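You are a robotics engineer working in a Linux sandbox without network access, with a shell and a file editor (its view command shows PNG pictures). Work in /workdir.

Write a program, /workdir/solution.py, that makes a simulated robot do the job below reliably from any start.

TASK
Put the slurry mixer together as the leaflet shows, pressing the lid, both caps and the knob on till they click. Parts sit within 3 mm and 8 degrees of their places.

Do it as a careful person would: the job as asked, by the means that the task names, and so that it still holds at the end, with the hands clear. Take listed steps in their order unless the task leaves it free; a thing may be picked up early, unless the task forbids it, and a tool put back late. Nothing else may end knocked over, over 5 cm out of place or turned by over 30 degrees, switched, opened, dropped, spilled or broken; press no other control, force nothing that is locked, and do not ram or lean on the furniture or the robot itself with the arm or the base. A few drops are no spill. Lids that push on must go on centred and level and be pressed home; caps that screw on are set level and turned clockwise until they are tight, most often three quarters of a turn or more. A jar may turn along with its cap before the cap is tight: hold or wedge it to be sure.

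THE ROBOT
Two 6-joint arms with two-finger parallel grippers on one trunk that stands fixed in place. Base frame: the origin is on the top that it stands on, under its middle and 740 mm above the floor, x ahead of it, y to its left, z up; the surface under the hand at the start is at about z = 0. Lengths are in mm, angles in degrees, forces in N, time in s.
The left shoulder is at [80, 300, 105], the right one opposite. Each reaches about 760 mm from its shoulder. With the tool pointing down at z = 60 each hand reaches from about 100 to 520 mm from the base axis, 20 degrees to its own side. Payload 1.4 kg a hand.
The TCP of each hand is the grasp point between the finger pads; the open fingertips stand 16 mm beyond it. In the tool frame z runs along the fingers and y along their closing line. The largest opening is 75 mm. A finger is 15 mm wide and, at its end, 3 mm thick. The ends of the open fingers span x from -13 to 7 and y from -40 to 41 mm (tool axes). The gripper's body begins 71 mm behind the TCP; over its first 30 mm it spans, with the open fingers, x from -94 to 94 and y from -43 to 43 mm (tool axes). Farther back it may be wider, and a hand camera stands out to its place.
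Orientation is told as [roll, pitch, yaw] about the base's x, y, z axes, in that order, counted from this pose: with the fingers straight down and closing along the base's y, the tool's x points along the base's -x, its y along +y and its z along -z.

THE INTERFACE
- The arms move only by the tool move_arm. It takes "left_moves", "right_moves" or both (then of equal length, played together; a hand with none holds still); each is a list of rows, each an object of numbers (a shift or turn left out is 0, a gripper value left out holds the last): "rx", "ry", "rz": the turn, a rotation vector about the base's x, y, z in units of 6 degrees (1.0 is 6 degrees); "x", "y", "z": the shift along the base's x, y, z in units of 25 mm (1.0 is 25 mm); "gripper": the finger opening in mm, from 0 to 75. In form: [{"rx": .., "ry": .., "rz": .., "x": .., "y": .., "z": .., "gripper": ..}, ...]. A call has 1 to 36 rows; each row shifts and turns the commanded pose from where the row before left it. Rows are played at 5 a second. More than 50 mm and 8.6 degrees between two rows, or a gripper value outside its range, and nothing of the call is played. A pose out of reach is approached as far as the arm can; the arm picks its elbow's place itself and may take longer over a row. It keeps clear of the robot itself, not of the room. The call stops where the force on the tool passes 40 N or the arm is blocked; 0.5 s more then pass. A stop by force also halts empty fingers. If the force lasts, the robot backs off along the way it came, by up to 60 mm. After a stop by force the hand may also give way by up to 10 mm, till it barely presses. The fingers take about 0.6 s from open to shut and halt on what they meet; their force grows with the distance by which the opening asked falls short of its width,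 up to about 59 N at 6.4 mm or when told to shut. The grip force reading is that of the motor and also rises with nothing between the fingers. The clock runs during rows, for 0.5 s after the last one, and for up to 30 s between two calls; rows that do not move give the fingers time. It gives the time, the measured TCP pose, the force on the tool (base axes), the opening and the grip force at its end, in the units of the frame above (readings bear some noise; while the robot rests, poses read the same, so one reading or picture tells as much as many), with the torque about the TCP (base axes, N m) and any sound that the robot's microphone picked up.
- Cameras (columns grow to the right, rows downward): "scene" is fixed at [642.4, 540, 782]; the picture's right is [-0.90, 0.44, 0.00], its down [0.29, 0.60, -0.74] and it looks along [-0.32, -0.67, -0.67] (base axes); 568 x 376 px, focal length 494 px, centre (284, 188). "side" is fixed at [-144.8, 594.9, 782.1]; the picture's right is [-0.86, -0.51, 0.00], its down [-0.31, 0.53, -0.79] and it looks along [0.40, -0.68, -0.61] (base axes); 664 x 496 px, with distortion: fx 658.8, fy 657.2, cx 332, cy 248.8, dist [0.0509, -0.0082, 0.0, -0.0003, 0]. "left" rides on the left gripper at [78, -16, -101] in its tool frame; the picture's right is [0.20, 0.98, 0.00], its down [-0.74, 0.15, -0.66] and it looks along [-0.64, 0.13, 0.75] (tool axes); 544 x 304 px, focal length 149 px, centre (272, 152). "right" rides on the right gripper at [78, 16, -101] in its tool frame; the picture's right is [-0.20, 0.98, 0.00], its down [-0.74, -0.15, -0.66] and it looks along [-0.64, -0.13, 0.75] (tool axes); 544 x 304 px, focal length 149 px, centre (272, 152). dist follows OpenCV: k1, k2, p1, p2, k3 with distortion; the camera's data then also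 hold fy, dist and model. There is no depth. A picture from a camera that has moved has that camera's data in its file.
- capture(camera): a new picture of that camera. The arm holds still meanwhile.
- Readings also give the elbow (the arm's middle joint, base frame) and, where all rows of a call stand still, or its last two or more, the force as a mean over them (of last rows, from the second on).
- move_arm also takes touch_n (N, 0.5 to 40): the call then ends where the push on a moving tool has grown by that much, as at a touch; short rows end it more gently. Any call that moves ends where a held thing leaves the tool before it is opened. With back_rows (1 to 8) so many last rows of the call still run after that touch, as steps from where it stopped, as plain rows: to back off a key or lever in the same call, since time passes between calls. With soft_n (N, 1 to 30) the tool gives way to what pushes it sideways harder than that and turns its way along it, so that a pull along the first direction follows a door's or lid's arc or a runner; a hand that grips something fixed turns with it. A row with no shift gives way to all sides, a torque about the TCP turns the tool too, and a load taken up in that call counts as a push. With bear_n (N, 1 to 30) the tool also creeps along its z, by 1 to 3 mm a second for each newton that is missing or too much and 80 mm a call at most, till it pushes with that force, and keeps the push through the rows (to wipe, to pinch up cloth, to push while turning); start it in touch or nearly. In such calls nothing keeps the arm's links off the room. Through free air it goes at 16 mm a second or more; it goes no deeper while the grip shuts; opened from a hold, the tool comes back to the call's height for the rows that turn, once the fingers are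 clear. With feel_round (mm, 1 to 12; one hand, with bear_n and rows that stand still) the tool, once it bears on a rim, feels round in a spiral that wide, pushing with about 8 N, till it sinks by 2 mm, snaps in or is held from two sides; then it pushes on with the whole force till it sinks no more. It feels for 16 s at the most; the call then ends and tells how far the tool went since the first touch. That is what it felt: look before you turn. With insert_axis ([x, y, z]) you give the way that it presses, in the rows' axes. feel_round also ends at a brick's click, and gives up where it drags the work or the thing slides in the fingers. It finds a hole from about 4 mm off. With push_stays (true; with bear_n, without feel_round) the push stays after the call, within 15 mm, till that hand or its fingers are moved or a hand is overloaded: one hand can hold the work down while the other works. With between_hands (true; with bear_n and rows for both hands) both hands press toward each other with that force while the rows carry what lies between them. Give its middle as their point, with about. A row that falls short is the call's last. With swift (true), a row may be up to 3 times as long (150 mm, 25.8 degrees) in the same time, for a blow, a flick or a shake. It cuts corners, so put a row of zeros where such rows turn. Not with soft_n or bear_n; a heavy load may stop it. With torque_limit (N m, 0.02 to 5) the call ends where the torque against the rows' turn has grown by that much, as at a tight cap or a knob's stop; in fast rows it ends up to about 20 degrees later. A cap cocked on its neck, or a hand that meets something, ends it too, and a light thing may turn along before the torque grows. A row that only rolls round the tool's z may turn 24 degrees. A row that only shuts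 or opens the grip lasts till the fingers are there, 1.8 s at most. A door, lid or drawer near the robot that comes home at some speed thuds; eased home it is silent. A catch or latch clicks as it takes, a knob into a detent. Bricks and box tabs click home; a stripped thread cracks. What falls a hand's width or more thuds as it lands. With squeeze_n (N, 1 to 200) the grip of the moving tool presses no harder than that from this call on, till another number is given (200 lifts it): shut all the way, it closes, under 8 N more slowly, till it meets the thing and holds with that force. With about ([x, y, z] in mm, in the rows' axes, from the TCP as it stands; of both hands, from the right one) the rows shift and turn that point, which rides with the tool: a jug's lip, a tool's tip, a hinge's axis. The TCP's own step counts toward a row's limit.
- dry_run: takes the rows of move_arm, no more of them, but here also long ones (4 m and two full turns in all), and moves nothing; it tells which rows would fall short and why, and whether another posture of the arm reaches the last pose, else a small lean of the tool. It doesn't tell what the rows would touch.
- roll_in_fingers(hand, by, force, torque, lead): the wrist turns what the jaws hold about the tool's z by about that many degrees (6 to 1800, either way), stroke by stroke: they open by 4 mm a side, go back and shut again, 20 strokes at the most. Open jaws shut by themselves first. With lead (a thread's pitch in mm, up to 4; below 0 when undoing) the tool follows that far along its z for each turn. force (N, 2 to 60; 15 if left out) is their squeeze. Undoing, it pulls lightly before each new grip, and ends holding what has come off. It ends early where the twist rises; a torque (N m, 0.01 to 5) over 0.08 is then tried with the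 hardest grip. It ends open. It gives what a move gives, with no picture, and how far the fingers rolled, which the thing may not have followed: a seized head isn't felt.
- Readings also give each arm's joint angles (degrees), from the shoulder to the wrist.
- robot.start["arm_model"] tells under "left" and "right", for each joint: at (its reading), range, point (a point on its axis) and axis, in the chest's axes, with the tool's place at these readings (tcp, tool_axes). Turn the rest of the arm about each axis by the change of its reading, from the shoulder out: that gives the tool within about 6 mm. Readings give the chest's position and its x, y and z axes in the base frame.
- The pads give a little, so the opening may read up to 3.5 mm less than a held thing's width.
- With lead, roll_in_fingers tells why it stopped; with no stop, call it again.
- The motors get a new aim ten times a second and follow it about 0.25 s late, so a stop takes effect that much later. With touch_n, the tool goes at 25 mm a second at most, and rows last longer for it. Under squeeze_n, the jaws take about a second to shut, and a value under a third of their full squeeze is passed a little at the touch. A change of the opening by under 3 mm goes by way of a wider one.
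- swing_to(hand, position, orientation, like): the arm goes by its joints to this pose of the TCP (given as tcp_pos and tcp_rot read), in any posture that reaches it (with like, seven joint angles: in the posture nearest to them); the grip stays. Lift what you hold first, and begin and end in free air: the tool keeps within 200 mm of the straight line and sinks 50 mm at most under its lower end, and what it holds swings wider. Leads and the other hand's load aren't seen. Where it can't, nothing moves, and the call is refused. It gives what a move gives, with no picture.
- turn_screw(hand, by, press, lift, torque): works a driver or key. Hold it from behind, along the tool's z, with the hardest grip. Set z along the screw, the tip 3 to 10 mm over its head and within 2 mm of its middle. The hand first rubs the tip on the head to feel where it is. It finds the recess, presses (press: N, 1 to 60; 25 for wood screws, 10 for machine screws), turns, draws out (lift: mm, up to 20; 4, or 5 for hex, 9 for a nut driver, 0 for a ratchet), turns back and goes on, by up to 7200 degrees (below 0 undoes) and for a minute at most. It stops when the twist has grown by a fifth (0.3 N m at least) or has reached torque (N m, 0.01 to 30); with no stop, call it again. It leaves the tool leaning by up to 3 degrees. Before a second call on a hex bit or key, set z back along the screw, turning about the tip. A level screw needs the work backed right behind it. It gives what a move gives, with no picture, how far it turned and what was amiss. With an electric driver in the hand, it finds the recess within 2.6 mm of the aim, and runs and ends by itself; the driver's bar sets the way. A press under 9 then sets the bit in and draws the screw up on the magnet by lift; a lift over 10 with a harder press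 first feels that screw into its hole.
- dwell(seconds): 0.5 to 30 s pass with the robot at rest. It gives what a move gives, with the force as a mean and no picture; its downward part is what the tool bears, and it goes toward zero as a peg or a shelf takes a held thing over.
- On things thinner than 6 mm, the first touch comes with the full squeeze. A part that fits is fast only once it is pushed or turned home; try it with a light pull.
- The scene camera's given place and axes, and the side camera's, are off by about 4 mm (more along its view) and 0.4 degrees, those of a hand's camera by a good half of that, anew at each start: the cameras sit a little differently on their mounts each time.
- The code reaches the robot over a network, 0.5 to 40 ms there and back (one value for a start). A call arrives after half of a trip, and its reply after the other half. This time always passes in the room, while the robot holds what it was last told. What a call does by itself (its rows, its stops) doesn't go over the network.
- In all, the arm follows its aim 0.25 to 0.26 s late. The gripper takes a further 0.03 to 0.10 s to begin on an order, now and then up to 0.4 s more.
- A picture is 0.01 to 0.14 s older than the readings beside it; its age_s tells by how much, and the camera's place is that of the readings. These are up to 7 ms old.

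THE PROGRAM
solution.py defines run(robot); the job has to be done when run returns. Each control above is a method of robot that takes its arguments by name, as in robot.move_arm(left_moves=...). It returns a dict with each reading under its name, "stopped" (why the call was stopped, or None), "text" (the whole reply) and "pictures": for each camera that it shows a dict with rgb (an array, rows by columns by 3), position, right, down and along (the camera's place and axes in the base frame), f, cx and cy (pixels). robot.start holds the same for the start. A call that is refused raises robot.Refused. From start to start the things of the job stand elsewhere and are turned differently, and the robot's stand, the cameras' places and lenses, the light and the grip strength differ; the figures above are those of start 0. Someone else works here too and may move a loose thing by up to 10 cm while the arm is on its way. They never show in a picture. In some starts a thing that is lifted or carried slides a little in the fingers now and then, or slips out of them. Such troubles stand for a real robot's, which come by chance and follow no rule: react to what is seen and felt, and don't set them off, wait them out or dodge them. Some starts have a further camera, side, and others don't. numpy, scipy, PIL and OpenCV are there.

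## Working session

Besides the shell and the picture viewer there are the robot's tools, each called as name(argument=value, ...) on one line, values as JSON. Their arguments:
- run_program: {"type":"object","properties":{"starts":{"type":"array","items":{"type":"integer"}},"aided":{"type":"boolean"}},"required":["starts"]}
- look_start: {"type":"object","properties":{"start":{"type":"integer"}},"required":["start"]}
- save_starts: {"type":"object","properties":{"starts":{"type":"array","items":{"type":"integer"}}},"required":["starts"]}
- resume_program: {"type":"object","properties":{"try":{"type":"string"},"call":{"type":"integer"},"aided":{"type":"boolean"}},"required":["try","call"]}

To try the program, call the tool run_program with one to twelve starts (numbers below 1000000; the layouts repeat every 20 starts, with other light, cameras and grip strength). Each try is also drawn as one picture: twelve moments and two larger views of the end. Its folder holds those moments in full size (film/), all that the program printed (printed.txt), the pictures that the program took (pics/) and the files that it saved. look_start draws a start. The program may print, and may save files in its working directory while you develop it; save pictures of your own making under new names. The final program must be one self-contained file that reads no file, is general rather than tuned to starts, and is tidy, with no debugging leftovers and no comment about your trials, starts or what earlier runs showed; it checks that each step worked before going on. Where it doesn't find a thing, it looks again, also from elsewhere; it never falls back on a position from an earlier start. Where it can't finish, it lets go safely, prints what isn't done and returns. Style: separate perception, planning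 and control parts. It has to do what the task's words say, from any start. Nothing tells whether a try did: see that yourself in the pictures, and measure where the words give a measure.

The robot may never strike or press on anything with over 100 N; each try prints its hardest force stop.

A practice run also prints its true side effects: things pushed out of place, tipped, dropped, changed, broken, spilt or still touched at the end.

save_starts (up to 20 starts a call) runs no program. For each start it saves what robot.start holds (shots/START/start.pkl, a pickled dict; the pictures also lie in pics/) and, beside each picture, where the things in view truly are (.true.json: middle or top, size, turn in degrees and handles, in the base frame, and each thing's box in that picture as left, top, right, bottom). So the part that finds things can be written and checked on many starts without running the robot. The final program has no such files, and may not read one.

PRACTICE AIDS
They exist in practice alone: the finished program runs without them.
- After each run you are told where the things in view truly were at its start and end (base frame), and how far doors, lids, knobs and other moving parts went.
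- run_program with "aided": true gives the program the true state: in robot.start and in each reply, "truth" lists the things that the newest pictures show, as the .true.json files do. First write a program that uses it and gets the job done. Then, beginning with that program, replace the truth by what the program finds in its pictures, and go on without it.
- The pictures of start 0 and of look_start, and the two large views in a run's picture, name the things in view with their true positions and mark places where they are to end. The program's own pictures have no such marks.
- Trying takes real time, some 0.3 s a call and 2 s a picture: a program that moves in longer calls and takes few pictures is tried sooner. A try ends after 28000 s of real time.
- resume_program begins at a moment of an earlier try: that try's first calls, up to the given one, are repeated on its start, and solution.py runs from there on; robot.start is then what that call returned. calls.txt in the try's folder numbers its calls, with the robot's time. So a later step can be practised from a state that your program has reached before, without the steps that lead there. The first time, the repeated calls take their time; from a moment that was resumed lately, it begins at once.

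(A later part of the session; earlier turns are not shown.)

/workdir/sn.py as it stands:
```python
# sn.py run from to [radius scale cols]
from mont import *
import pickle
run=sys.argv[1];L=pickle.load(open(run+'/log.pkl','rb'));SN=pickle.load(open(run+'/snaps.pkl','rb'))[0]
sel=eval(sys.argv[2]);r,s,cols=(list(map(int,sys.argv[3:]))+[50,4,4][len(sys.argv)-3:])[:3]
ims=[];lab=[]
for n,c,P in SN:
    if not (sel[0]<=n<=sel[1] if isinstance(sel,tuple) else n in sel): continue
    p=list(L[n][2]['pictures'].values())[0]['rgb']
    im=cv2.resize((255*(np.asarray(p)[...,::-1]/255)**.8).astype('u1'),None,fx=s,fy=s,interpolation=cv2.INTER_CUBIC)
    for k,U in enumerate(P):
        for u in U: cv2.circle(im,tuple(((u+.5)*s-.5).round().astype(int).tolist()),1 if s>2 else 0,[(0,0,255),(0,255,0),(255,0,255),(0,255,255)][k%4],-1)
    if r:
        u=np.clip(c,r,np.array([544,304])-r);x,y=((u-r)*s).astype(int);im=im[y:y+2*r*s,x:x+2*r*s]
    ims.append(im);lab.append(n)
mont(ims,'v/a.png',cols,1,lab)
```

```bash
cd /workdir && for s in 5 7; do sed -n '12,34p' runs/016_start$s/notes.txt | grep -v settle | sed 's/  */ /g'; done; sed -n '12,20p' runs/016_start8/notes.txt; python3 sn.py runs/016_start5 45,64 0 1 3; cp v/a.png v/b.png; python3 sn.py runs/016_start7 45,64 0 1 3; python3 mont.py v/a.png 1 1 v/b.png v/a.png
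```

```text
44 SAVE 0 cpu 57
44 grasp shaft 21.52 23.56 tilt 35 [ 36. 32. 63. 61. 113. 40.] [ 22. -11. 113. 48. 104. 21.]
47 confirm shaft 0.63 [-0.09 -0.01 0. 0.13 -0.22 -3.47]
48 down [ 0.7 -0.21 -3.89 -0.21 0.41 0.08]
50 confirm shaft 0.62 [-0.36 0.14 0. 0.04 -0.09 0.2 ]
51 down [-0.41 0.19 -1.36 -0.19 0.15 0.09]
52 grip 7.40 40.20
59 watch [ 0.13 0.03 -0.07 -0.22 0.33 0.11] jug 0.53 [ 0.62 0.37 0.23 0.16 -0.03 -0.02] shaft 0.49 [-1.39 0.25 0.13 0.01 0.76 3.95]
62 watch [ 0.21 0.09 -0.1 -0.39 0.63 0.14] jug 0.45 [ 0.35 1.47 -0.2 0.24 0.14 -0.45] shaft 0.43 [-0.03 -0.45 -0.72 -0.05 -0.15 -3.85]
62 lined [ 0.1 -0.36 8.25] miss [ 0.27 -0.16 0.76 -0.18 -0.09 0.17]
68 watch [ 0.19 0.02 -0.07 -0.2 0.61 0.07] jug 0.48 [-0.8 -0.03 -0.1 0.15 0.01 0.06] shaft 0.44 [ 0.16 0.4 -0.71 0.29 -0.11 0.67]
68 lined [ 0.16 -0.19 3.35] miss [-0.36 0.16 0.92 0.11 -0.24 0.12]
69 in [-2.19 21.6 2.2 ] miss [10.21 -0.19 24.16 0.43 -4.75 -0.27] [-3.8, -0.9, 9.6]
71 watch [ 0.22 0.07 -0.04 -0.2 0.5 0.04] jug 0.45 [-0.1 -0.91 -0.51 -0.32 0.09 0.1 ] shaft 0.30 [-3.65 -1.07 0.35 -1.38 1.88 -3.89]
71 seen [ 2.18 24.05 3.32] [([364.0, -205.0, 83.0], -95.0, 5, [5.0, 160.0])]
74 watch [ 0.19 0.07 -0.06 -0.19 0.5 0.16] jug 0.49 [-0.15 -0.04 0.29 -0.19 0.07 -0.06] shaft 0.32 [ 2.52 1.15 -0.24 1.05 -1.27 3.08]
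74 lined [0.85 5.08 3.55] miss [ 5.21 -2.26 -3.96 -0.72 -0.49 -0.59]
44 SAVE 0 cpu 55
44 grasp shaft 23.08 24.64 tilt 35 [39. 26. 73. 45. 96. 12.] [ 33. -7. 108. 42. 96. 11.]
47 confirm shaft 0.80 [ 0.12 -0.42 0. -0.14 0.28 -4.75]
48 down [-0.33 -0.34 -4.05 -0.52 0.51 0.16]
50 confirm shaft 0.81 [-0.11 -0.4 0. -0.17 -1.55 -3.45]
51 down [ 0.55 0.84 -1.85 -0.08 0.08 -0. ]
52 grip 7.40 43.50
59 watch [-0.11 -0.02 0. 0.17 0.05 0.02] jug 0.42 [-0.1 0.9 -0.12 0.1 0.1 -0.55] shaft 0.25 [-1.67 -0.32 0.27 -0.51 2.68 -2.25]
62 watch [-0.06 0.05 0.02 0.03 0.01 0.1 ] jug 0.41 [-0.03 -0.09 -0.27 -0.18 0.03 0.42] shaft 0.26 [-1.12 0.43 0.42 0.43 1.17 1.67]
62 lined [1.43 0.31 7.45] miss [ 0.55 -0.6 -1.22 -0.07 0.09 -0.31]
68 watch [-0.06 0.04 0.02 -0.01 -0.02 -0.04] jug 0.41 [-0.18 -0.09 0.04 0.02 0. -0.1 ] shaft 0.28 [-0.21 0.25 -1.21 0.35 -0.58 -1.04]
68 lined [-0.17 0.23 3.14] miss [ 0.22 -0.38 1.35 0.02 -0.12 -0.1 ]
69 in [-23.92 -3.4 1.99] miss [11.35 6.02 23.7 2.02 -4.36 0.34] [0.2, 0.0, 9.2]
71 watch [ 0.22 -0.01 -0.03 -0.05 0.56 -0.17] jug 0.39 [-0.64 0.29 0.4 0.32 -0.18 0. ] shaft 0.12 [-0.65 -1.12 0.63 0.01 -0.33 -3.65]
71 seen [-22.67 -1.1 2.7 ] [([372.0, -117.0, 83.0], -69.0, 5, [6.0, 160.0])]
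74 watch [ 0. 0.02 0.02 0.14 -0.01 -0.01] jug 0.39 [ 0.84 -0.73 -0.18 -0.25 0.15 0.44] shaft 0.21 [-1.49 1.8 -1.72 0.39 0.25 -0.39]
74 lined [-5.59 -1.01 2.31] miss [ 4.76 1.81 -4.2 -0.02 -0.52 -0.19]
44 SAVE 0 cpu 57
44 grasp shaft 19.42 21.93 tilt 45 [ 47.  39.  55.  56. 123.  41.] [ 38.  -3. 109.  47. 125.  46.]
47 confirm shaft 0.65 [-0.04  0.19 -0.   -0.43 -1.39 -5.11]
48 down [ 0.64 -1.23 -1.18 -0.23  0.15 -0.1 ]
49   settle [ 0.38  0.27 -0.85 -0.1   0.04  0.04]
50 confirm shaft 0.60 [-0.24 -0.47  0.    0.24  0.19 -7.88]
51 down [ 1.35  0.57  3.85  0.38 -0.48  0.05]
52   settle [-0.39  0.26 -1.06  0.13 -0.    0.09]
53 grip 7.40 36.70
```

View /workdir/v/a.png

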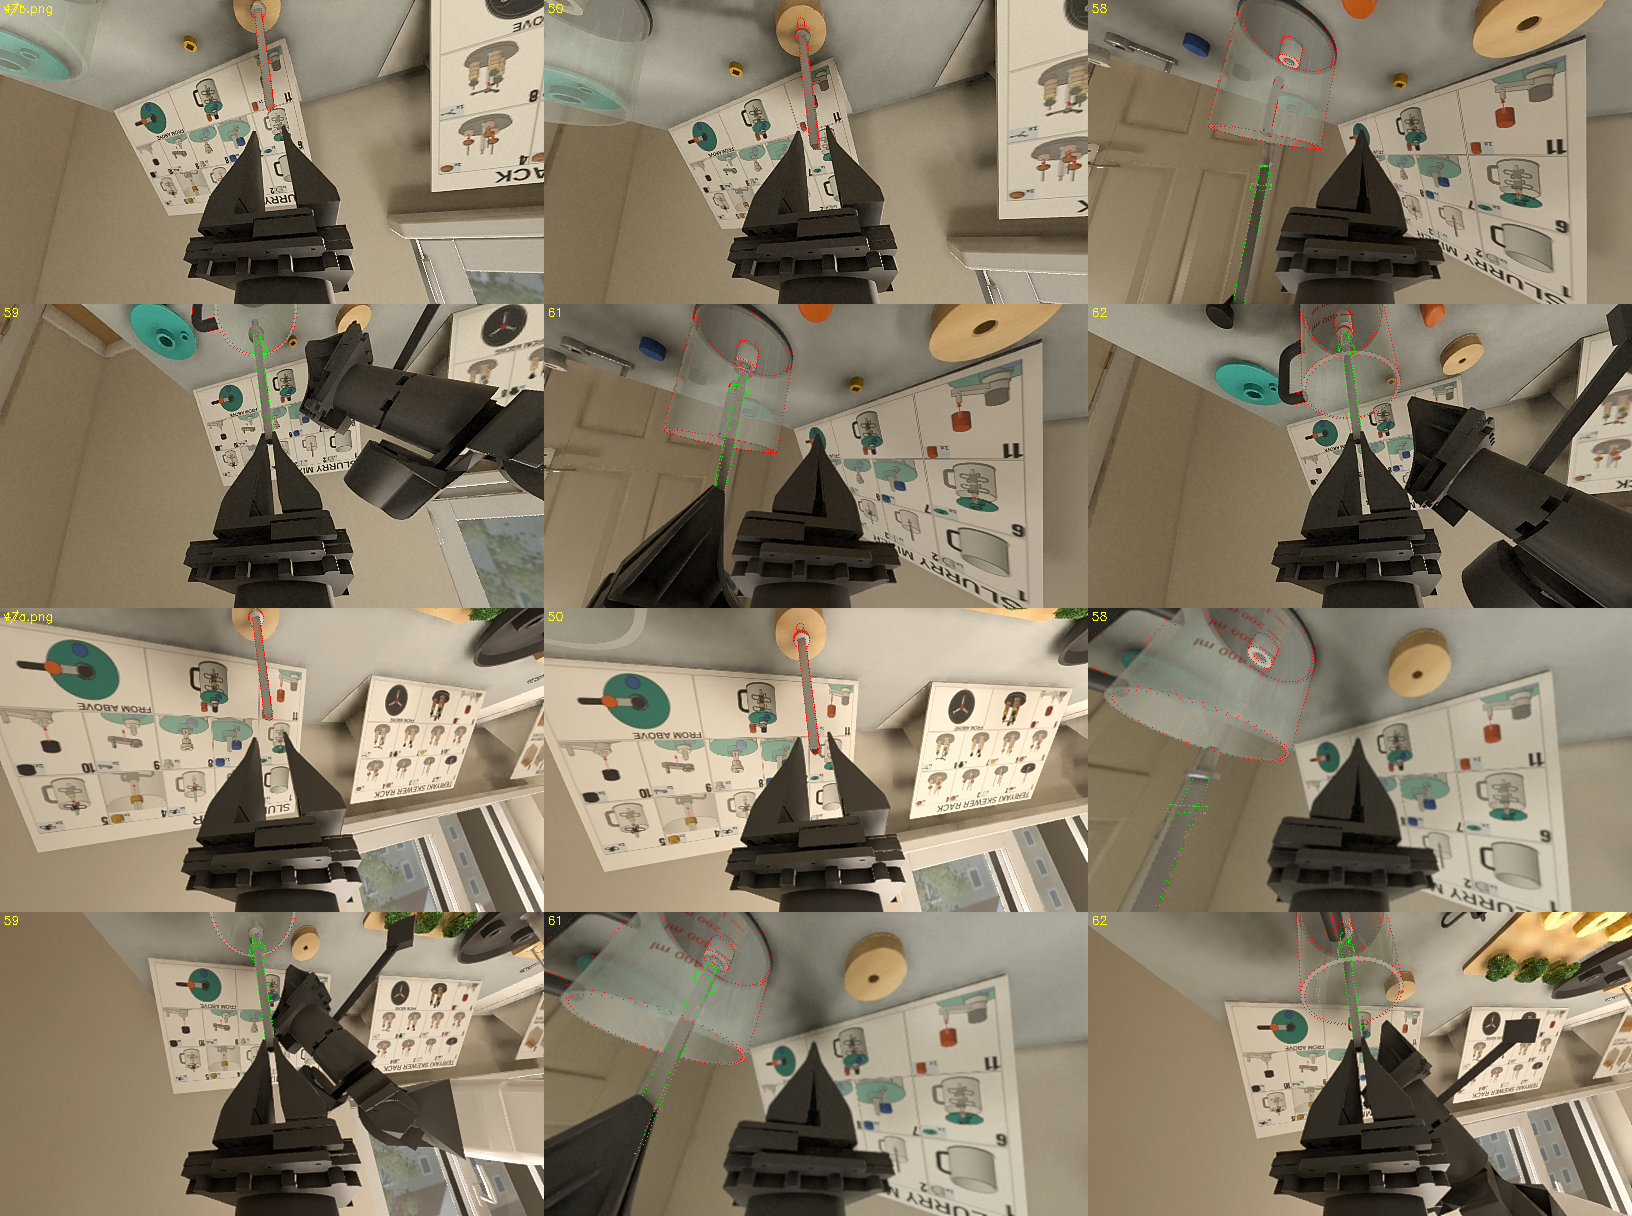

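```bash
cd /workdir && cat > tr.py <<'E'
from lib import *
L=pickle.load(open(sys.argv[1]+'/log.pkl','rb'));a,b=eval(sys.argv[3]);last=L[0][2]
for i,(name,kw,o) in enumerate(L):
    if 'right_tcp_pos' in o: last=o
    if a<=i<=b and name!='dry_run':
        T=[t for t in o.get('truth',[]) if t['name'].endswith(sys.argv[2])]
        print(i,name[:4],kw.get('camera') or [k[0] for k in kw],last['time'],last['right_tcp_pos'],last['right_gripper_width'],last['right_finger_force'],*[(t['centre'],t['yaw'],t['tilt'],t['foot_top_z'],(np.array(t['centre'])-last['right_tcp_pos']).round().tolist()) for t in T])
E
python3 tr.py runs/016_start5 shaft 50,62;python3 tr.py runs/016_start7 shaft 50,62; python3 tr.py runs/016_start6 shaft 50,62
```

```text
50 capt right 152.9 [466.8, -49.1, 151.7] 24.0 0.0 ([473.0, -46.0, 81.0], -98.0, 0, [4.0, 157.0], [6.0, 3.0, -71.0])
51 move ['r'] 156.1 [466.0, -49.0, 137.5] 24.0 0.0 ([473.0, -46.0, 81.0], -98.0, 0, [4.0, 157.0], [7.0, 3.0, -56.0])
52 move ['r', 's'] 157.8 [465.9, -48.8, 137.5] 7.4 40.2 ([473.0, -47.0, 81.0], -100.0, 0, [4.0, 157.0], [7.0, 2.0, -56.0])
53 move ['r'] 161.3 [464.2, -50.5, 185.6] 7.0 37.3 ([469.0, -49.0, 106.0], -102.0, 2, [29.0, 183.0], [5.0, 2.0, -80.0])
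55 move ['r'] 166.3 [352.2, -206.7, 269.3] 7.0 37.8 ([358.0, -206.0, 191.0], -94.0, 1, [114.0, 268.0], [6.0, 1.0, -78.0])
57 move ['l'] 173.2 [352.0, -206.7, 269.3] 7.0 37.6 ([357.0, -206.0, 191.0], -94.0, 1, [114.0, 268.0], [5.0, 1.0, -78.0])
58 capt left 173.2 [352.0, -206.7, 269.3] 7.0 37.6 ([357.0, -206.0, 191.0], -94.0, 1, [114.0, 268.0], [5.0, 1.0, -78.0])
59 capt right 173.2 [352.0, -206.7, 269.3] 7.0 37.6 ([357.0, -206.0, 191.0], -94.0, 1, [114.0, 268.0], [5.0, 1.0, -78.0])
60 move ['r'] 180.9 [351.9, -206.3, 165.1] 7.0 38.3 ([358.0, -205.0, 87.0], -97.0, 0, [10.0, 163.0], [6.0, 1.0, -78.0])
61 capt left 180.9 [351.9, -206.3, 165.1] 7.0 38.3 ([358.0, -205.0, 87.0], -97.0, 0, [10.0, 163.0], [6.0, 1.0, -78.0])
62 capt right 180.9 [351.9, -206.3, 165.1] 7.0 38.3 ([358.0, -205.0, 87.0], -97.0, 0, [10.0, 163.0], [6.0, 1.0, -78.0])
50 capt right 153.1 [452.7, 1.6, 161.9] 24.0 0.1 ([461.0, -2.0, 81.0], -67.0, 0, [4.0, 157.0], [8.0, -4.0, -81.0])
51 move ['r'] 156.5 [450.3, 2.2, 146.7] 24.0 0.0 ([461.0, -2.0, 81.0], -67.0, 0, [4.0, 157.0], [11.0, -4.0, -66.0])
52 move ['r', 's'] 158.4 [450.3, 2.3, 146.8] 7.4 43.5 ([461.0, -1.0, 81.0], -75.0, 0, [4.0, 157.0], [11.0, -3.0, -66.0])
53 move ['r'] 162.0 [448.8, 0.6, 195.6] 7.0 41.4 ([458.0, -4.0, 108.0], -74.0, 2, [31.0, 185.0], [9.0, -5.0, -88.0])
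55 move ['r'] 166.8 [360.4, -117.5, 281.3] 7.0 41.4 ([367.0, -120.0, 195.0], -71.0, 2, [118.0, 271.0], [7.0, -2.0, -86.0])
57 move ['l'] 173.0 [360.5, -117.6, 281.6] 7.0 41.5 ([367.0, -120.0, 195.0], -71.0, 2, [118.0, 272.0], [6.0, -2.0, -87.0])
58 capt left 173.0 [360.5, -117.6, 281.6] 7.0 41.5 ([367.0, -120.0, 195.0], -71.0, 2, [118.0, 272.0], [6.0, -2.0, -87.0])
59 capt right 173.0 [360.5, -117.6, 281.6] 7.0 41.5 ([367.0, -120.0, 195.0], -71.0, 2, [118.0, 272.0], [6.0, -2.0, -87.0])
60 move ['r'] 180.7 [356.5, -119.1, 173.0] 7.0 41.0 ([366.0, -121.0, 86.0], -69.0, 0, [9.0, 162.0], [10.0, -2.0, -87.0])
61 capt left 180.7 [356.5, -119.1, 173.0] 7.0 41.0 ([366.0, -121.0, 86.0], -69.0, 0, [9.0, 162.0], [10.0, -2.0, -87.0])
62 capt right 180.7 [356.5, -119.1, 173.0] 7.0 41.0 ([366.0, -121.0, 86.0], -69.0, 0, [9.0, 162.0], [10.0, -2.0, -87.0])
50 capt right 153.7 [461.9, 54.7, 158.2] 24.0 0.1 ([471.0, 53.0, 81.0], -80.0, 0, [4.0, 157.0], [9.0, -2.0, -77.0])
51 move ['r'] 157.2 [460.8, 54.0, 138.7] 24.0 0.0 ([471.0, 53.0, 81.0], -80.0, 0, [4.0, 157.0], [10.0, -1.0, -58.0])
52 move ['r'] 164.5 [460.3, 54.6, 142.5] 24.0 0.0 ([471.0, 53.0, 81.0], -80.0, 0, [4.0, 157.0], [11.0, -2.0, -62.0])
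53 move ['r', 's'] 166.4 [460.3, 54.6, 142.4] 7.4 41.1 ([471.0, 55.0, 81.0], -88.0, 1, [4.0, 157.0], [11.0, 0.0, -61.0])
54 move ['r'] 170.2 [458.8, 53.3, 198.7] 7.4 40.3 ([470.0, 54.0, 138.0], -88.0, 1, [61.0, 214.0], [11.0, 1.0, -61.0])
56 move ['r'] 175.1 [359.6, -114.9, 272.6] 7.4 40.3 ([367.0, -115.0, 212.0], -88.0, 2, [136.0, 289.0], [7.0, -0.0, -61.0])
58 move ['l'] 181.3 [359.7, -114.9, 272.8] 7.4 40.3 ([367.0, -115.0, 213.0], -88.0, 2, [136.0, 289.0], [7.0, -0.0, -60.0])
59 capt left 181.3 [359.7, -114.9, 272.8] 7.4 40.3 ([367.0, -115.0, 213.0], -88.0, 2, [136.0, 289.0], [7.0, -0.0, -60.0])
60 capt right 181.3 [359.7, -114.9, 272.8] 7.4 40.3 ([367.0, -115.0, 213.0], -88.0, 2, [136.0, 289.0], [7.0, -0.0, -60.0])
61 move ['r'] 189.0 [359.1, -113.3, 166.9] 7.4 41.0 ([369.0, -115.0, 105.0], -88.0, 1, [28.0, 181.0], [10.0, -2.0, -62.0])
62 capt left 189.0 [359.1, -113.3, 166.9] 7.4 41.0 ([369.0, -115.0, 105.0], -88.0, 1, [28.0, 181.0], [10.0, -2.0, -62.0])
```

```bash
cd /workdir && python3 sn.py runs/016_start1 228,231 45 4 2; cp v/a.png v/1.png; python3 sn.py runs/016_start6 117,119 45 4 2; cp v/a.png v/2.png; python3 sn.py runs/016_start4 318,320 45 4 2; cp v/a.png v/3.png; python3 sn.py runs/014_start0 122,126 45 4 2; python3 mont.py v/a.png 2 1 v/1.png v/2.png v/3.png v/a.png; grep -h "grasp\|press\|snap" runs/016_start[134]/notes.txt | sed 's/  */ /g'
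```

```text
44 grasp shaft 20.54 23.15 tilt 40 [ 41. 31. 66. 53. 116. 42.] [ 40. -6. 109. 44. 113. 35.]
83 grasp beater 23.16 22.57 tilt 25 [ 66. -13. 136. 40. 107. 51.] [ 31. 2. 104. 48. 89. 3.]
117 grasp spacer 24.32 22.75 tilt 25 [ 14. -13. 142. 28. 98. 21.] [ 31. 2. 104. 48. 89. 4.]
147 grasp beater 24.34 22.88 tilt 25 [ 55. 14. 109. 33. 97. 22.] [ 30. 2. 104. 48. 85. -4.]
181 grasp lid 23.81 24.46 tilt 25 [ 23. -42. 153. 48. 102. 33.] [33. 3. 98. 55. 96. 19.]
216 press 8 [ 0.52 0.28 -6.68] [0.0, 0.1, 5.9] 0
217 press 14 [ 1.02 -1.21 -8.19] [-0.7, -0.7, 9.3] 0
218 TEXT heard: snap
218 press 20 [ 1.69 -2.69 -9.9 ] [1.1, 0.5, 18.7] 1
225 grasp spout cap 14.86 16.95 tilt -5 [21. 46. 65. 71. 84. 58.] [ 43. 4. 97. 76. 92. -112.]
44 grasp shaft 21.03 22.98 tilt 40 [ 37. 23. 78. 44. 113. 28.] [ 41. -5. 108. 44. 116. 33.]
81 grasp beater 25.03 22.17 tilt 25 [ 65. 2. 123. 29. 92. 2.] [ 32. 3. 103. 49. 89. -6.]
114 grasp spacer 24.67 22.32 tilt 25 [ 53. -25. 148. 31. 96. 9.] [ 30. 4. 101. 51. 82. -22.]
144 grasp beater 25.10 22.81 tilt 25 [47. 29. 88. 37. 90. -4.] [ 32. 3. 103. 49. 89. -7.]
44 grasp shaft 19.81 22.65 tilt 45 [ 49. 18. 87. 38. 120. 30.] [ 35. 10. 94. 40. 122. 32.]
76 grasp beater 22.14 22.68 tilt 30 [ 54. -36. 150. 47. 69. -50.] [27. 16. 89. 45. 95. 3.]
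120 grasp spacer 24.92 23.00 tilt 25 [ 40. -13. 141. 28. 94. 2.] [26. 21. 81. 53. 91. -5.]
152 grasp beater 24.09 22.28 tilt 30 [ 53. 20. 103. 27. 95. 3.] [ 24. 17. 87. 47. 82. -22.]
183 grasp lid 23.94 24.42 tilt 30 [ 2. -10. 138. 24. 86. -14.] [ 28. 17. 83. 51. 100. 11.]
220 press 8 [-0.65 -1.73 -6.85] [0.2, -0.3, 6.4] 0
221 press 14 [ 0.15 -2.98 -8.48] [-0.9, -0.7, 11.0] 0
222 TEXT heard: snap
222 press 20 [ 0.49 -4.72 -10.73] [-1.5, -1.3, 15.7] 1
229 grasp spout cap 25.00 23.29 tilt 25 [-2. 25. 99. 31. 92. -4.] [30. 15. 84. 57. 96. 6.]
254 press 8 [ 0.47 -0.86 -6.4 ] [-0.7, 0.3, 5.4] 0
255 TEXT heard: snap
255 press 14 [ 0.49 -2.03 -8.37] [0.5, 0.1, 13.2] 1
262 grasp bush 23.88 25.07 tilt 30 [ 53. -0. 128. 23. 97. 7.] [26. 17. 81. 53. 90. -6.]
315 grasp crank 19.45 21.76 tilt 35 [ 29. -9. 139. 61. 126. 106.] [ 19. 22. 71. 66. 64. -54.]
```

View /workdir/v/a.png

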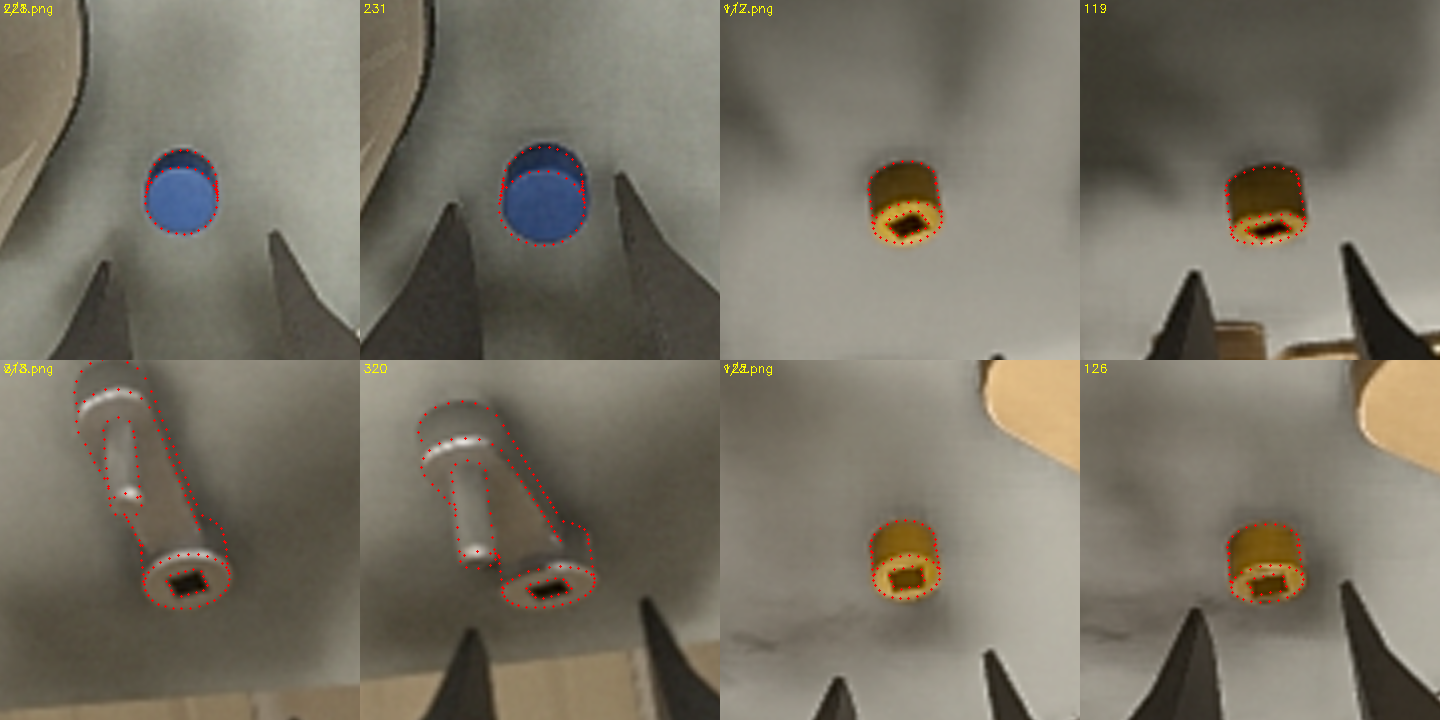

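```bash
cd /workdir && wc -l m/*.py && cat m/a_geom.py m/b_shapes.py
```

```text
  115 m/a_geom.py
  194 m/b_shapes.py
  187 m/c_build.py
  272 m/d_view.py
  110 m/e_find.py
  107 m/f_scene.py
  159 m/g_plan.py
  118 m/h_control.py
  213 m/i_job.py
   64 m/z_dev.py
 1539 total
"""Puts the slurry mixer together.

The right hand fetches and fits the parts while the left hand's camera watches from the side.
The arms' readings are off by millimetres, so the program first measures those errors on the
parts themselves, and it lines up and checks every step by sight.
"""

import itertools
import re
from collections import namedtuple
from dataclasses import make_dataclass

import cv2
import numpy as np
from scipy.spatial import ConvexHull
from scipy.spatial.distance import cdist
from scipy.spatial.transform import Rotation


class Setback(Exception):
    """A step did not work out, and has to be looked at and tried again."""


# ======================================================================
# Geometry. Poses are 4 x 4 matrices, lengths are mm, angles degrees.
# ======================================================================

UP = np.array([0.0, 0.0, 1.0])
FINGERS_DOWN = np.diag([-1.0, 1.0, -1.0])
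norm = np.linalg.norm


def unit(v):
    return v / (norm(v, axis=-1, keepdims=True) + 1e-12)


def wrap(angle, period=360.0):
    return (angle + period / 2) % period - period / 2


def bearing(v):
    return np.degrees(np.arctan2(v[..., 1], v[..., 0]))


def heading(angle):
    angle = np.radians(angle)
    return np.stack([np.cos(angle), np.sin(angle), 0 * angle], -1)


def rot(vector):
    """Rotation matrices of rotation vectors."""
    vector = np.radians(np.asarray(vector, float))
    if vector.ndim == 1:
        return cv2.Rodrigues(vector)[0]
    return Rotation.from_rotvec(vector.reshape(-1, 3)).as_matrix().reshape(vector.shape + (3,))


def pose(position=(0, 0, 0), rotation=np.eye(3)):
    result = np.zeros(np.broadcast_shapes(np.shape(position)[:-1], rotation.shape[:-2]) + (4, 4))
    result[..., :3, :3], result[..., :3, 3], result[..., 3, 3] = rotation, position, 1
    return result


def upright(position, yaw=0.0):
    return pose(position, rot(np.multiply.outer(yaw, UP)))


def hand_pose(position, yaw, tilt):
    """Fingers closing on a level line, and pointing ahead by tilt from straight down."""
    return upright(position, yaw) @ pose(rotation=rot(np.multiply.outer(tilt, [0, -1, 0])) @ FINGERS_DOWN)


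def inverse(frame):
    return np.linalg.inv(frame)


def apply(frame, points):
    points = np.asarray(points, float)
    shift = frame[..., :3, 3] if points.ndim == 1 else frame[..., None, :3, 3]
    return points @ np.swapaxes(frame[..., :3, :3], -1, -2) + shift


def twist(six):
    """Pose made of a shift and a rotation vector."""
    six = np.asarray(six, float)
    return pose(six[..., :3], rot(six[..., 3:]))


def difference(start, end):
    """The shift and the rotation vector, in base axes, that lead from one pose to another."""
    turn = Rotation.from_matrix(end[..., :3, :3] @ np.swapaxes(start[..., :3, :3], -1, -2))
    return np.concatenate([end[..., :3, 3] - start[..., :3, 3], np.degrees(turn.as_rotvec())], -1)


def between(start, end, shares):
    steps = np.multiply.outer(shares, difference(start, end))
    return pose(start[:3, 3] + steps[..., :3], rot(steps[..., 3:]) @ start[:3, :3])


def shifted(frame, by):
    return pose(frame[..., :3, 3] + by, frame[..., :3, :3])


def raised(frame, by):
    return shifted(frame, np.multiply.outer(by, UP))


def yaw_of(frame):
    return bearing(frame[..., :3, 0])


def lean_of(frame):
    return np.degrees(np.arccos(np.clip(frame[..., 2, 2], -1, 1)))


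# ======================================================================
# Models: the parts
# ======================================================================

class Shape:
    """A rigid thing's edges, the convex solids that hide what lies behind it, and its bulk.

    An edge sample is a point, a direction and a radius. With a radius it stands for
    the outline of a round bar about that point, which depends on the point of view.
    """

    def __init__(self):
        self.samples = np.zeros((0, 7))
        self.solids = []
        self.tubes = []

    def _add(self, points, directions, radius=0.0):
        directions = np.broadcast_to(unit(np.asarray(directions, float)), points.shape)
        rows = np.c_[points, directions, np.full(len(points), radius)]
        self.samples = np.r_[self.samples, rows]
        return self

    def circle(self, radius, z, at=(0, 0), arc=(0, 360)):
        count = int(np.radians(arc[1] - arc[0]) * min(radius / 2.4, 10)) + 1
        angles = arc[0] + (np.arange(count) + 0.5) / count * (arc[1] - arc[0])
        return self._add(radius * heading(angles) + (*at, z), heading(angles + 90))

    def line(self, start, end, radius=0.0):
        start, end = np.array(start, float), np.array(end, float)
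        count = int(np.clip(norm(end - start) / 2.2, 1, 24))
        points = start + np.outer((np.arange(count) + 0.8) / (count + 0.6), end - start)
        for r in (radius, -radius) if radius else (0.0,):
            self._add(points, end - start, r)
        return self

    def square(self, side, z):
        corners = side / np.sqrt(2) * heading(np.arange(45, 360, 90)) + z * UP
        for k in range(4):
            self.line(corners[k - 1], corners[k])
        return self

    def solid(self, corners):
        corners = np.array(corners, float)
        planes = np.unique(ConvexHull(corners).equations.round(4), axis=0)
        middle = corners.mean(0)
        self.solids.append((planes, middle, norm(corners - middle, axis=1).max(), corners))
        return self

    def prism(self, outline, low, high):
        return self.solid(np.r_[outline + low * UP, outline + high * UP])

    def bulk(self, radius, low, high, at=(0, 0), bore=-1e3):
        self.tubes.append((*at, bore, radius, low, high))
        return self

    def drum(self, radius, low, high, at=(0, 0)):
        self.circle(radius, low, at).circle(radius, high, at).line((*at, low), (*at, high), radius)
        self.prism(radius * heading(np.arange(0, 360, 15)) + (*at, 0), low, high)
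        return self.bulk(radius, low, high, at)

    def corners(self):
        return np.concatenate([solid[3] for solid in self.solids])

    def edges_from(self, eye):
        """Points and directions of all edges for an eye at this place in the shape's frame."""
        points, along, radius = self.samples[:, :3], self.samples[:, 3:6], self.samples[:, 6:]
        across = eye - points
        across = across - along * np.sum(across * along, 1, keepdims=True)
        sine = np.minimum(abs(radius) / (norm(across, axis=1, keepdims=True) + 1e-9), 1.0)
        across = unit(across)
        offset = abs(radius) * sine * across + radius * np.sqrt(1 - sine ** 2) * np.cross(along, across)
        return points + offset, along, sine[:, 0] < 0.95

    def hides(self, points, eye, margin):
        """Which points lie behind a solid, grown by margin. All in the shape's frame."""
        hidden = np.zeros(len(points), bool)
        rays = unit(points - eye)
        for planes, middle, reach, _ in self.solids:
            miss = norm(middle - eye) ** 2 - (rays @ (middle - eye)) ** 2
            near = np.flatnonzero(~hidden & (miss < (reach + 3) ** 2))
            if not len(near):
                continue
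            at_point = points[near] @ planes[:, :3].T + planes[:, 3] - margin
            slope = (planes[:, :3] @ eye + planes[:, 3] - margin) - at_point
            crossing = -at_point / np.where(abs(slope) < 1e-9, 1e-9, slope)
            enters = np.where(slope <= -1e-9, crossing, 0.0).max(1).clip(0)
            leaves = np.where(slope > -1e-9, crossing, 1.0).min(1).clip(max=1)
            hidden[near] = enters < leaves
        return hidden

    def distance(self, points):
        """How far points in the shape's frame are from its bulk; below zero inside."""
        nearest = np.inf
        for x, y, bore, radius, low, high in self.tubes:
            out = np.hypot(points[..., 0] - x, points[..., 1] - y)
            out = np.maximum(out - radius, bore - out)
            over = np.maximum(points[..., 2] - high, low - points[..., 2])
            gap = np.hypot(out.clip(0), over.clip(0)) + np.maximum(out, over).clip(max=0)
            nearest = np.minimum(nearest, gap)
        return nearest


SQUARE_HOLE = 9.0
SHAFT_FOOT, SHAFT_TOP = -18.0, 135.0       # from the underside of its collar
SPOUT, CRANK_PIN = (0.0, -34.0), (42.0, 0.0)


def jug_shape():
    jug = Shape().circle(47.8, 0.8).circle(44.5, 3.0).circle(47.4, 110.0).circle(44.5, 110.0)
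    jug.line((0, 0, 8), (0, 0, 108), 47.4).prism(47 * heading(np.arange(0, 360, 15)), 0.8, 3.0)
    jug.drum(10.1, 3.0, 23.7).circle(4.5, 23.7).bulk(48, 0, 110, bore=44.5)
    jug.line((79.4, 0, 42), (79.4, 0, 84), 5.6)
    for z in (26.4, 96.6):
        jug.line((52, 0, z), (68, 0, z), 5.6)
    for x in (55, 67, 79):
        jug.bulk(8, 20, 103, (x, 0))
    return jug.prism(6 * heading(np.arange(0, 360, 45)) + (79.4, 0, 0), 30, 93)


def shaft_shape():
    shaft = Shape().drum(4.0, SHAFT_FOOT + 0.6, 0.3).drum(8.6, 0.3, 4.2)
    bar = 4 * np.sqrt(2) * heading(np.arange(45, 360, 90))
    tip = 0.45 * bar + SHAFT_TOP * UP
    for corner, end in zip(bar, tip):
        shoulder = corner + (SHAFT_TOP - 4) * UP
        shaft.line(corner + 5 * UP, corner + 90 * UP).line(corner + 90 * UP, shoulder).line(shoulder, end)
    shaft.solid(np.r_[bar + 4 * UP, bar + (SHAFT_TOP - 4) * UP, tip])
    return shaft.square(3.6, SHAFT_TOP).bulk(5.5, 0, SHAFT_TOP)


def beater_shape():
    beater = Shape().drum(8.5, 0.8, 29.8).square(SQUARE_HOLE, 29.8)
    bend = [(26.3 + 7.75 * x, 9.5 + 7.75 * z) for x, z, _ in heading(np.arange(-90, 91, 30))]
    loop = [(10, 2.0), *bend, (10, 17.0)]
    for arm in heading(np.arange(0, 360, 90)):
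        for (r0, z0), (r1, z1) in zip(loop, loop[1:]):
            beater.line(r0 * arm + z0 * UP, r1 * arm + z1 * UP, 1.8)
        for r in (14, 23, 33):
            beater.bulk(2 + r / 16, 0, 18.5, r * arm[:2])
    return beater


def crank_shape():
    crank = Shape().drum(10.7, 0.8, 12.0).square(SQUARE_HOLE, 12.0).drum(2.8, 7.5, 24.0, CRANK_PIN)
    for z in (0.8, 7.5):
        crank.line((10, 7, z), (43.3, 7, z)).line((10, -7, z), (43.3, -7, z))
        crank.circle(7, z, (43.3, 0), (-90, 90))
    for x in (16, 25, 34, 43):
        crank.bulk(7.5, 0, 7.5, (x, 0))
    end = 7 * heading(np.arange(-90, 91, 30)) + (43.3, 0, 0)
    return crank.prism(np.r_[end, [(0, 7, 0), (0, -7, 0)]], 0.8, 7.5)


def lid_shape():
    lid = Shape().drum(48.6, 6.6, 12.2).drum(14.0, 12.2, 24.9).circle(9.3, 24.9)
    return lid.drum(6.4, 12.2, 18.7, SPOUT).circle(4.6, 18.7, SPOUT).bulk(44.5, 0, 7)


# Ranges of hue, saturation and brightness, with the table's colour taken as white.
Paint = namedtuple("Paint", "hue saturation brightness")
ANY_HUE = (0, 360)
BLACK = Paint(ANY_HUE, (0, 0.35), (0, 0.68))
WHITE = Paint(ANY_HUE, (0, 0.2), (0.75, 9))
METAL = Paint(ANY_HUE, (0, 0.3), (0.2, 9))
WOOD = Paint((22, 40), (0.25, 0.62), (0.55, 9))
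TEAL = Paint((160, 195), (0.35, 1), (0.25, 9))
BLUE = Paint((208, 238), (0.35, 1), (0.3, 9))
ORANGE = Paint((8, 26), (0.48, 1), (0.5, 9))
YELLOW = Paint((35, 54), (0.42, 1), (0.45, 9))

# core: points that show the paint from any side. period: the turn after which it looks the same.
# waist: the lowest and highest place to hold it by, and its width there.
Kind = make_dataclass("Kind", "name shape paint core period height waist".split(), eq=False)


def ring(radius, z):
    return radius * heading(np.arange(0, 360, 45)) + z * UP


JUG = Kind("jug", jug_shape(), WHITE, ring(7, 20), 360, 110, None)
STAND = Kind("shaft stand", Shape().drum(27.9, 0.8, 21.5), WOOD, ring(20, 15), 0, 22, None)
SHAFT = Kind("shaft", shaft_shape(), METAL, np.outer(range(10, 130, 15), UP), 90, 135, (100, 135, 8))
BEATER = Kind("beater", beater_shape(), BLACK, ring(4, 18), 90, 30, (17, 30, 17))
SPACER = Kind("spacer", Shape().drum(8.7, 0.8, 11.8).square(SQUARE_HOLE, 11.8),
              YELLOW, ring(6, 5), 90, 12, (0, 12, 17))
LID = Kind("lid", lid_shape(), TEAL, ring(25, 10), 360, 26, (12, 26, 28))
SPOUT_CAP = Kind("spout cap", Shape().drum(10.35, 0.8, 14.2), BLUE, ring(5, 8), 0, 15, (0, 15, 21))
BUSH = Kind("bush", Shape().drum(8.85, 0.8, 14.0).drum(12.3, 14.0, 23.4).square(SQUARE_HOLE, 23.4),
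            WHITE, ring(8.5, 20), 90, 24, (12.5, 24, 24))
CRANK = Kind("crank", crank_shape(), METAL, ring(3, 4) + (25, 0, 0), 360, 24, (0, 12, 21))
SHAFT_CAP = Kind("shaft cap", Shape().drum(10.15, 0.8, 14.1), BLACK, ring(5, 8), 0, 15, (0, 15, 21))
KNOB = Kind("knob", Shape().drum(10.6, 0.8, 26.4), ORANGE, ring(5, 14), 0, 28, (8, 28, 22))
```

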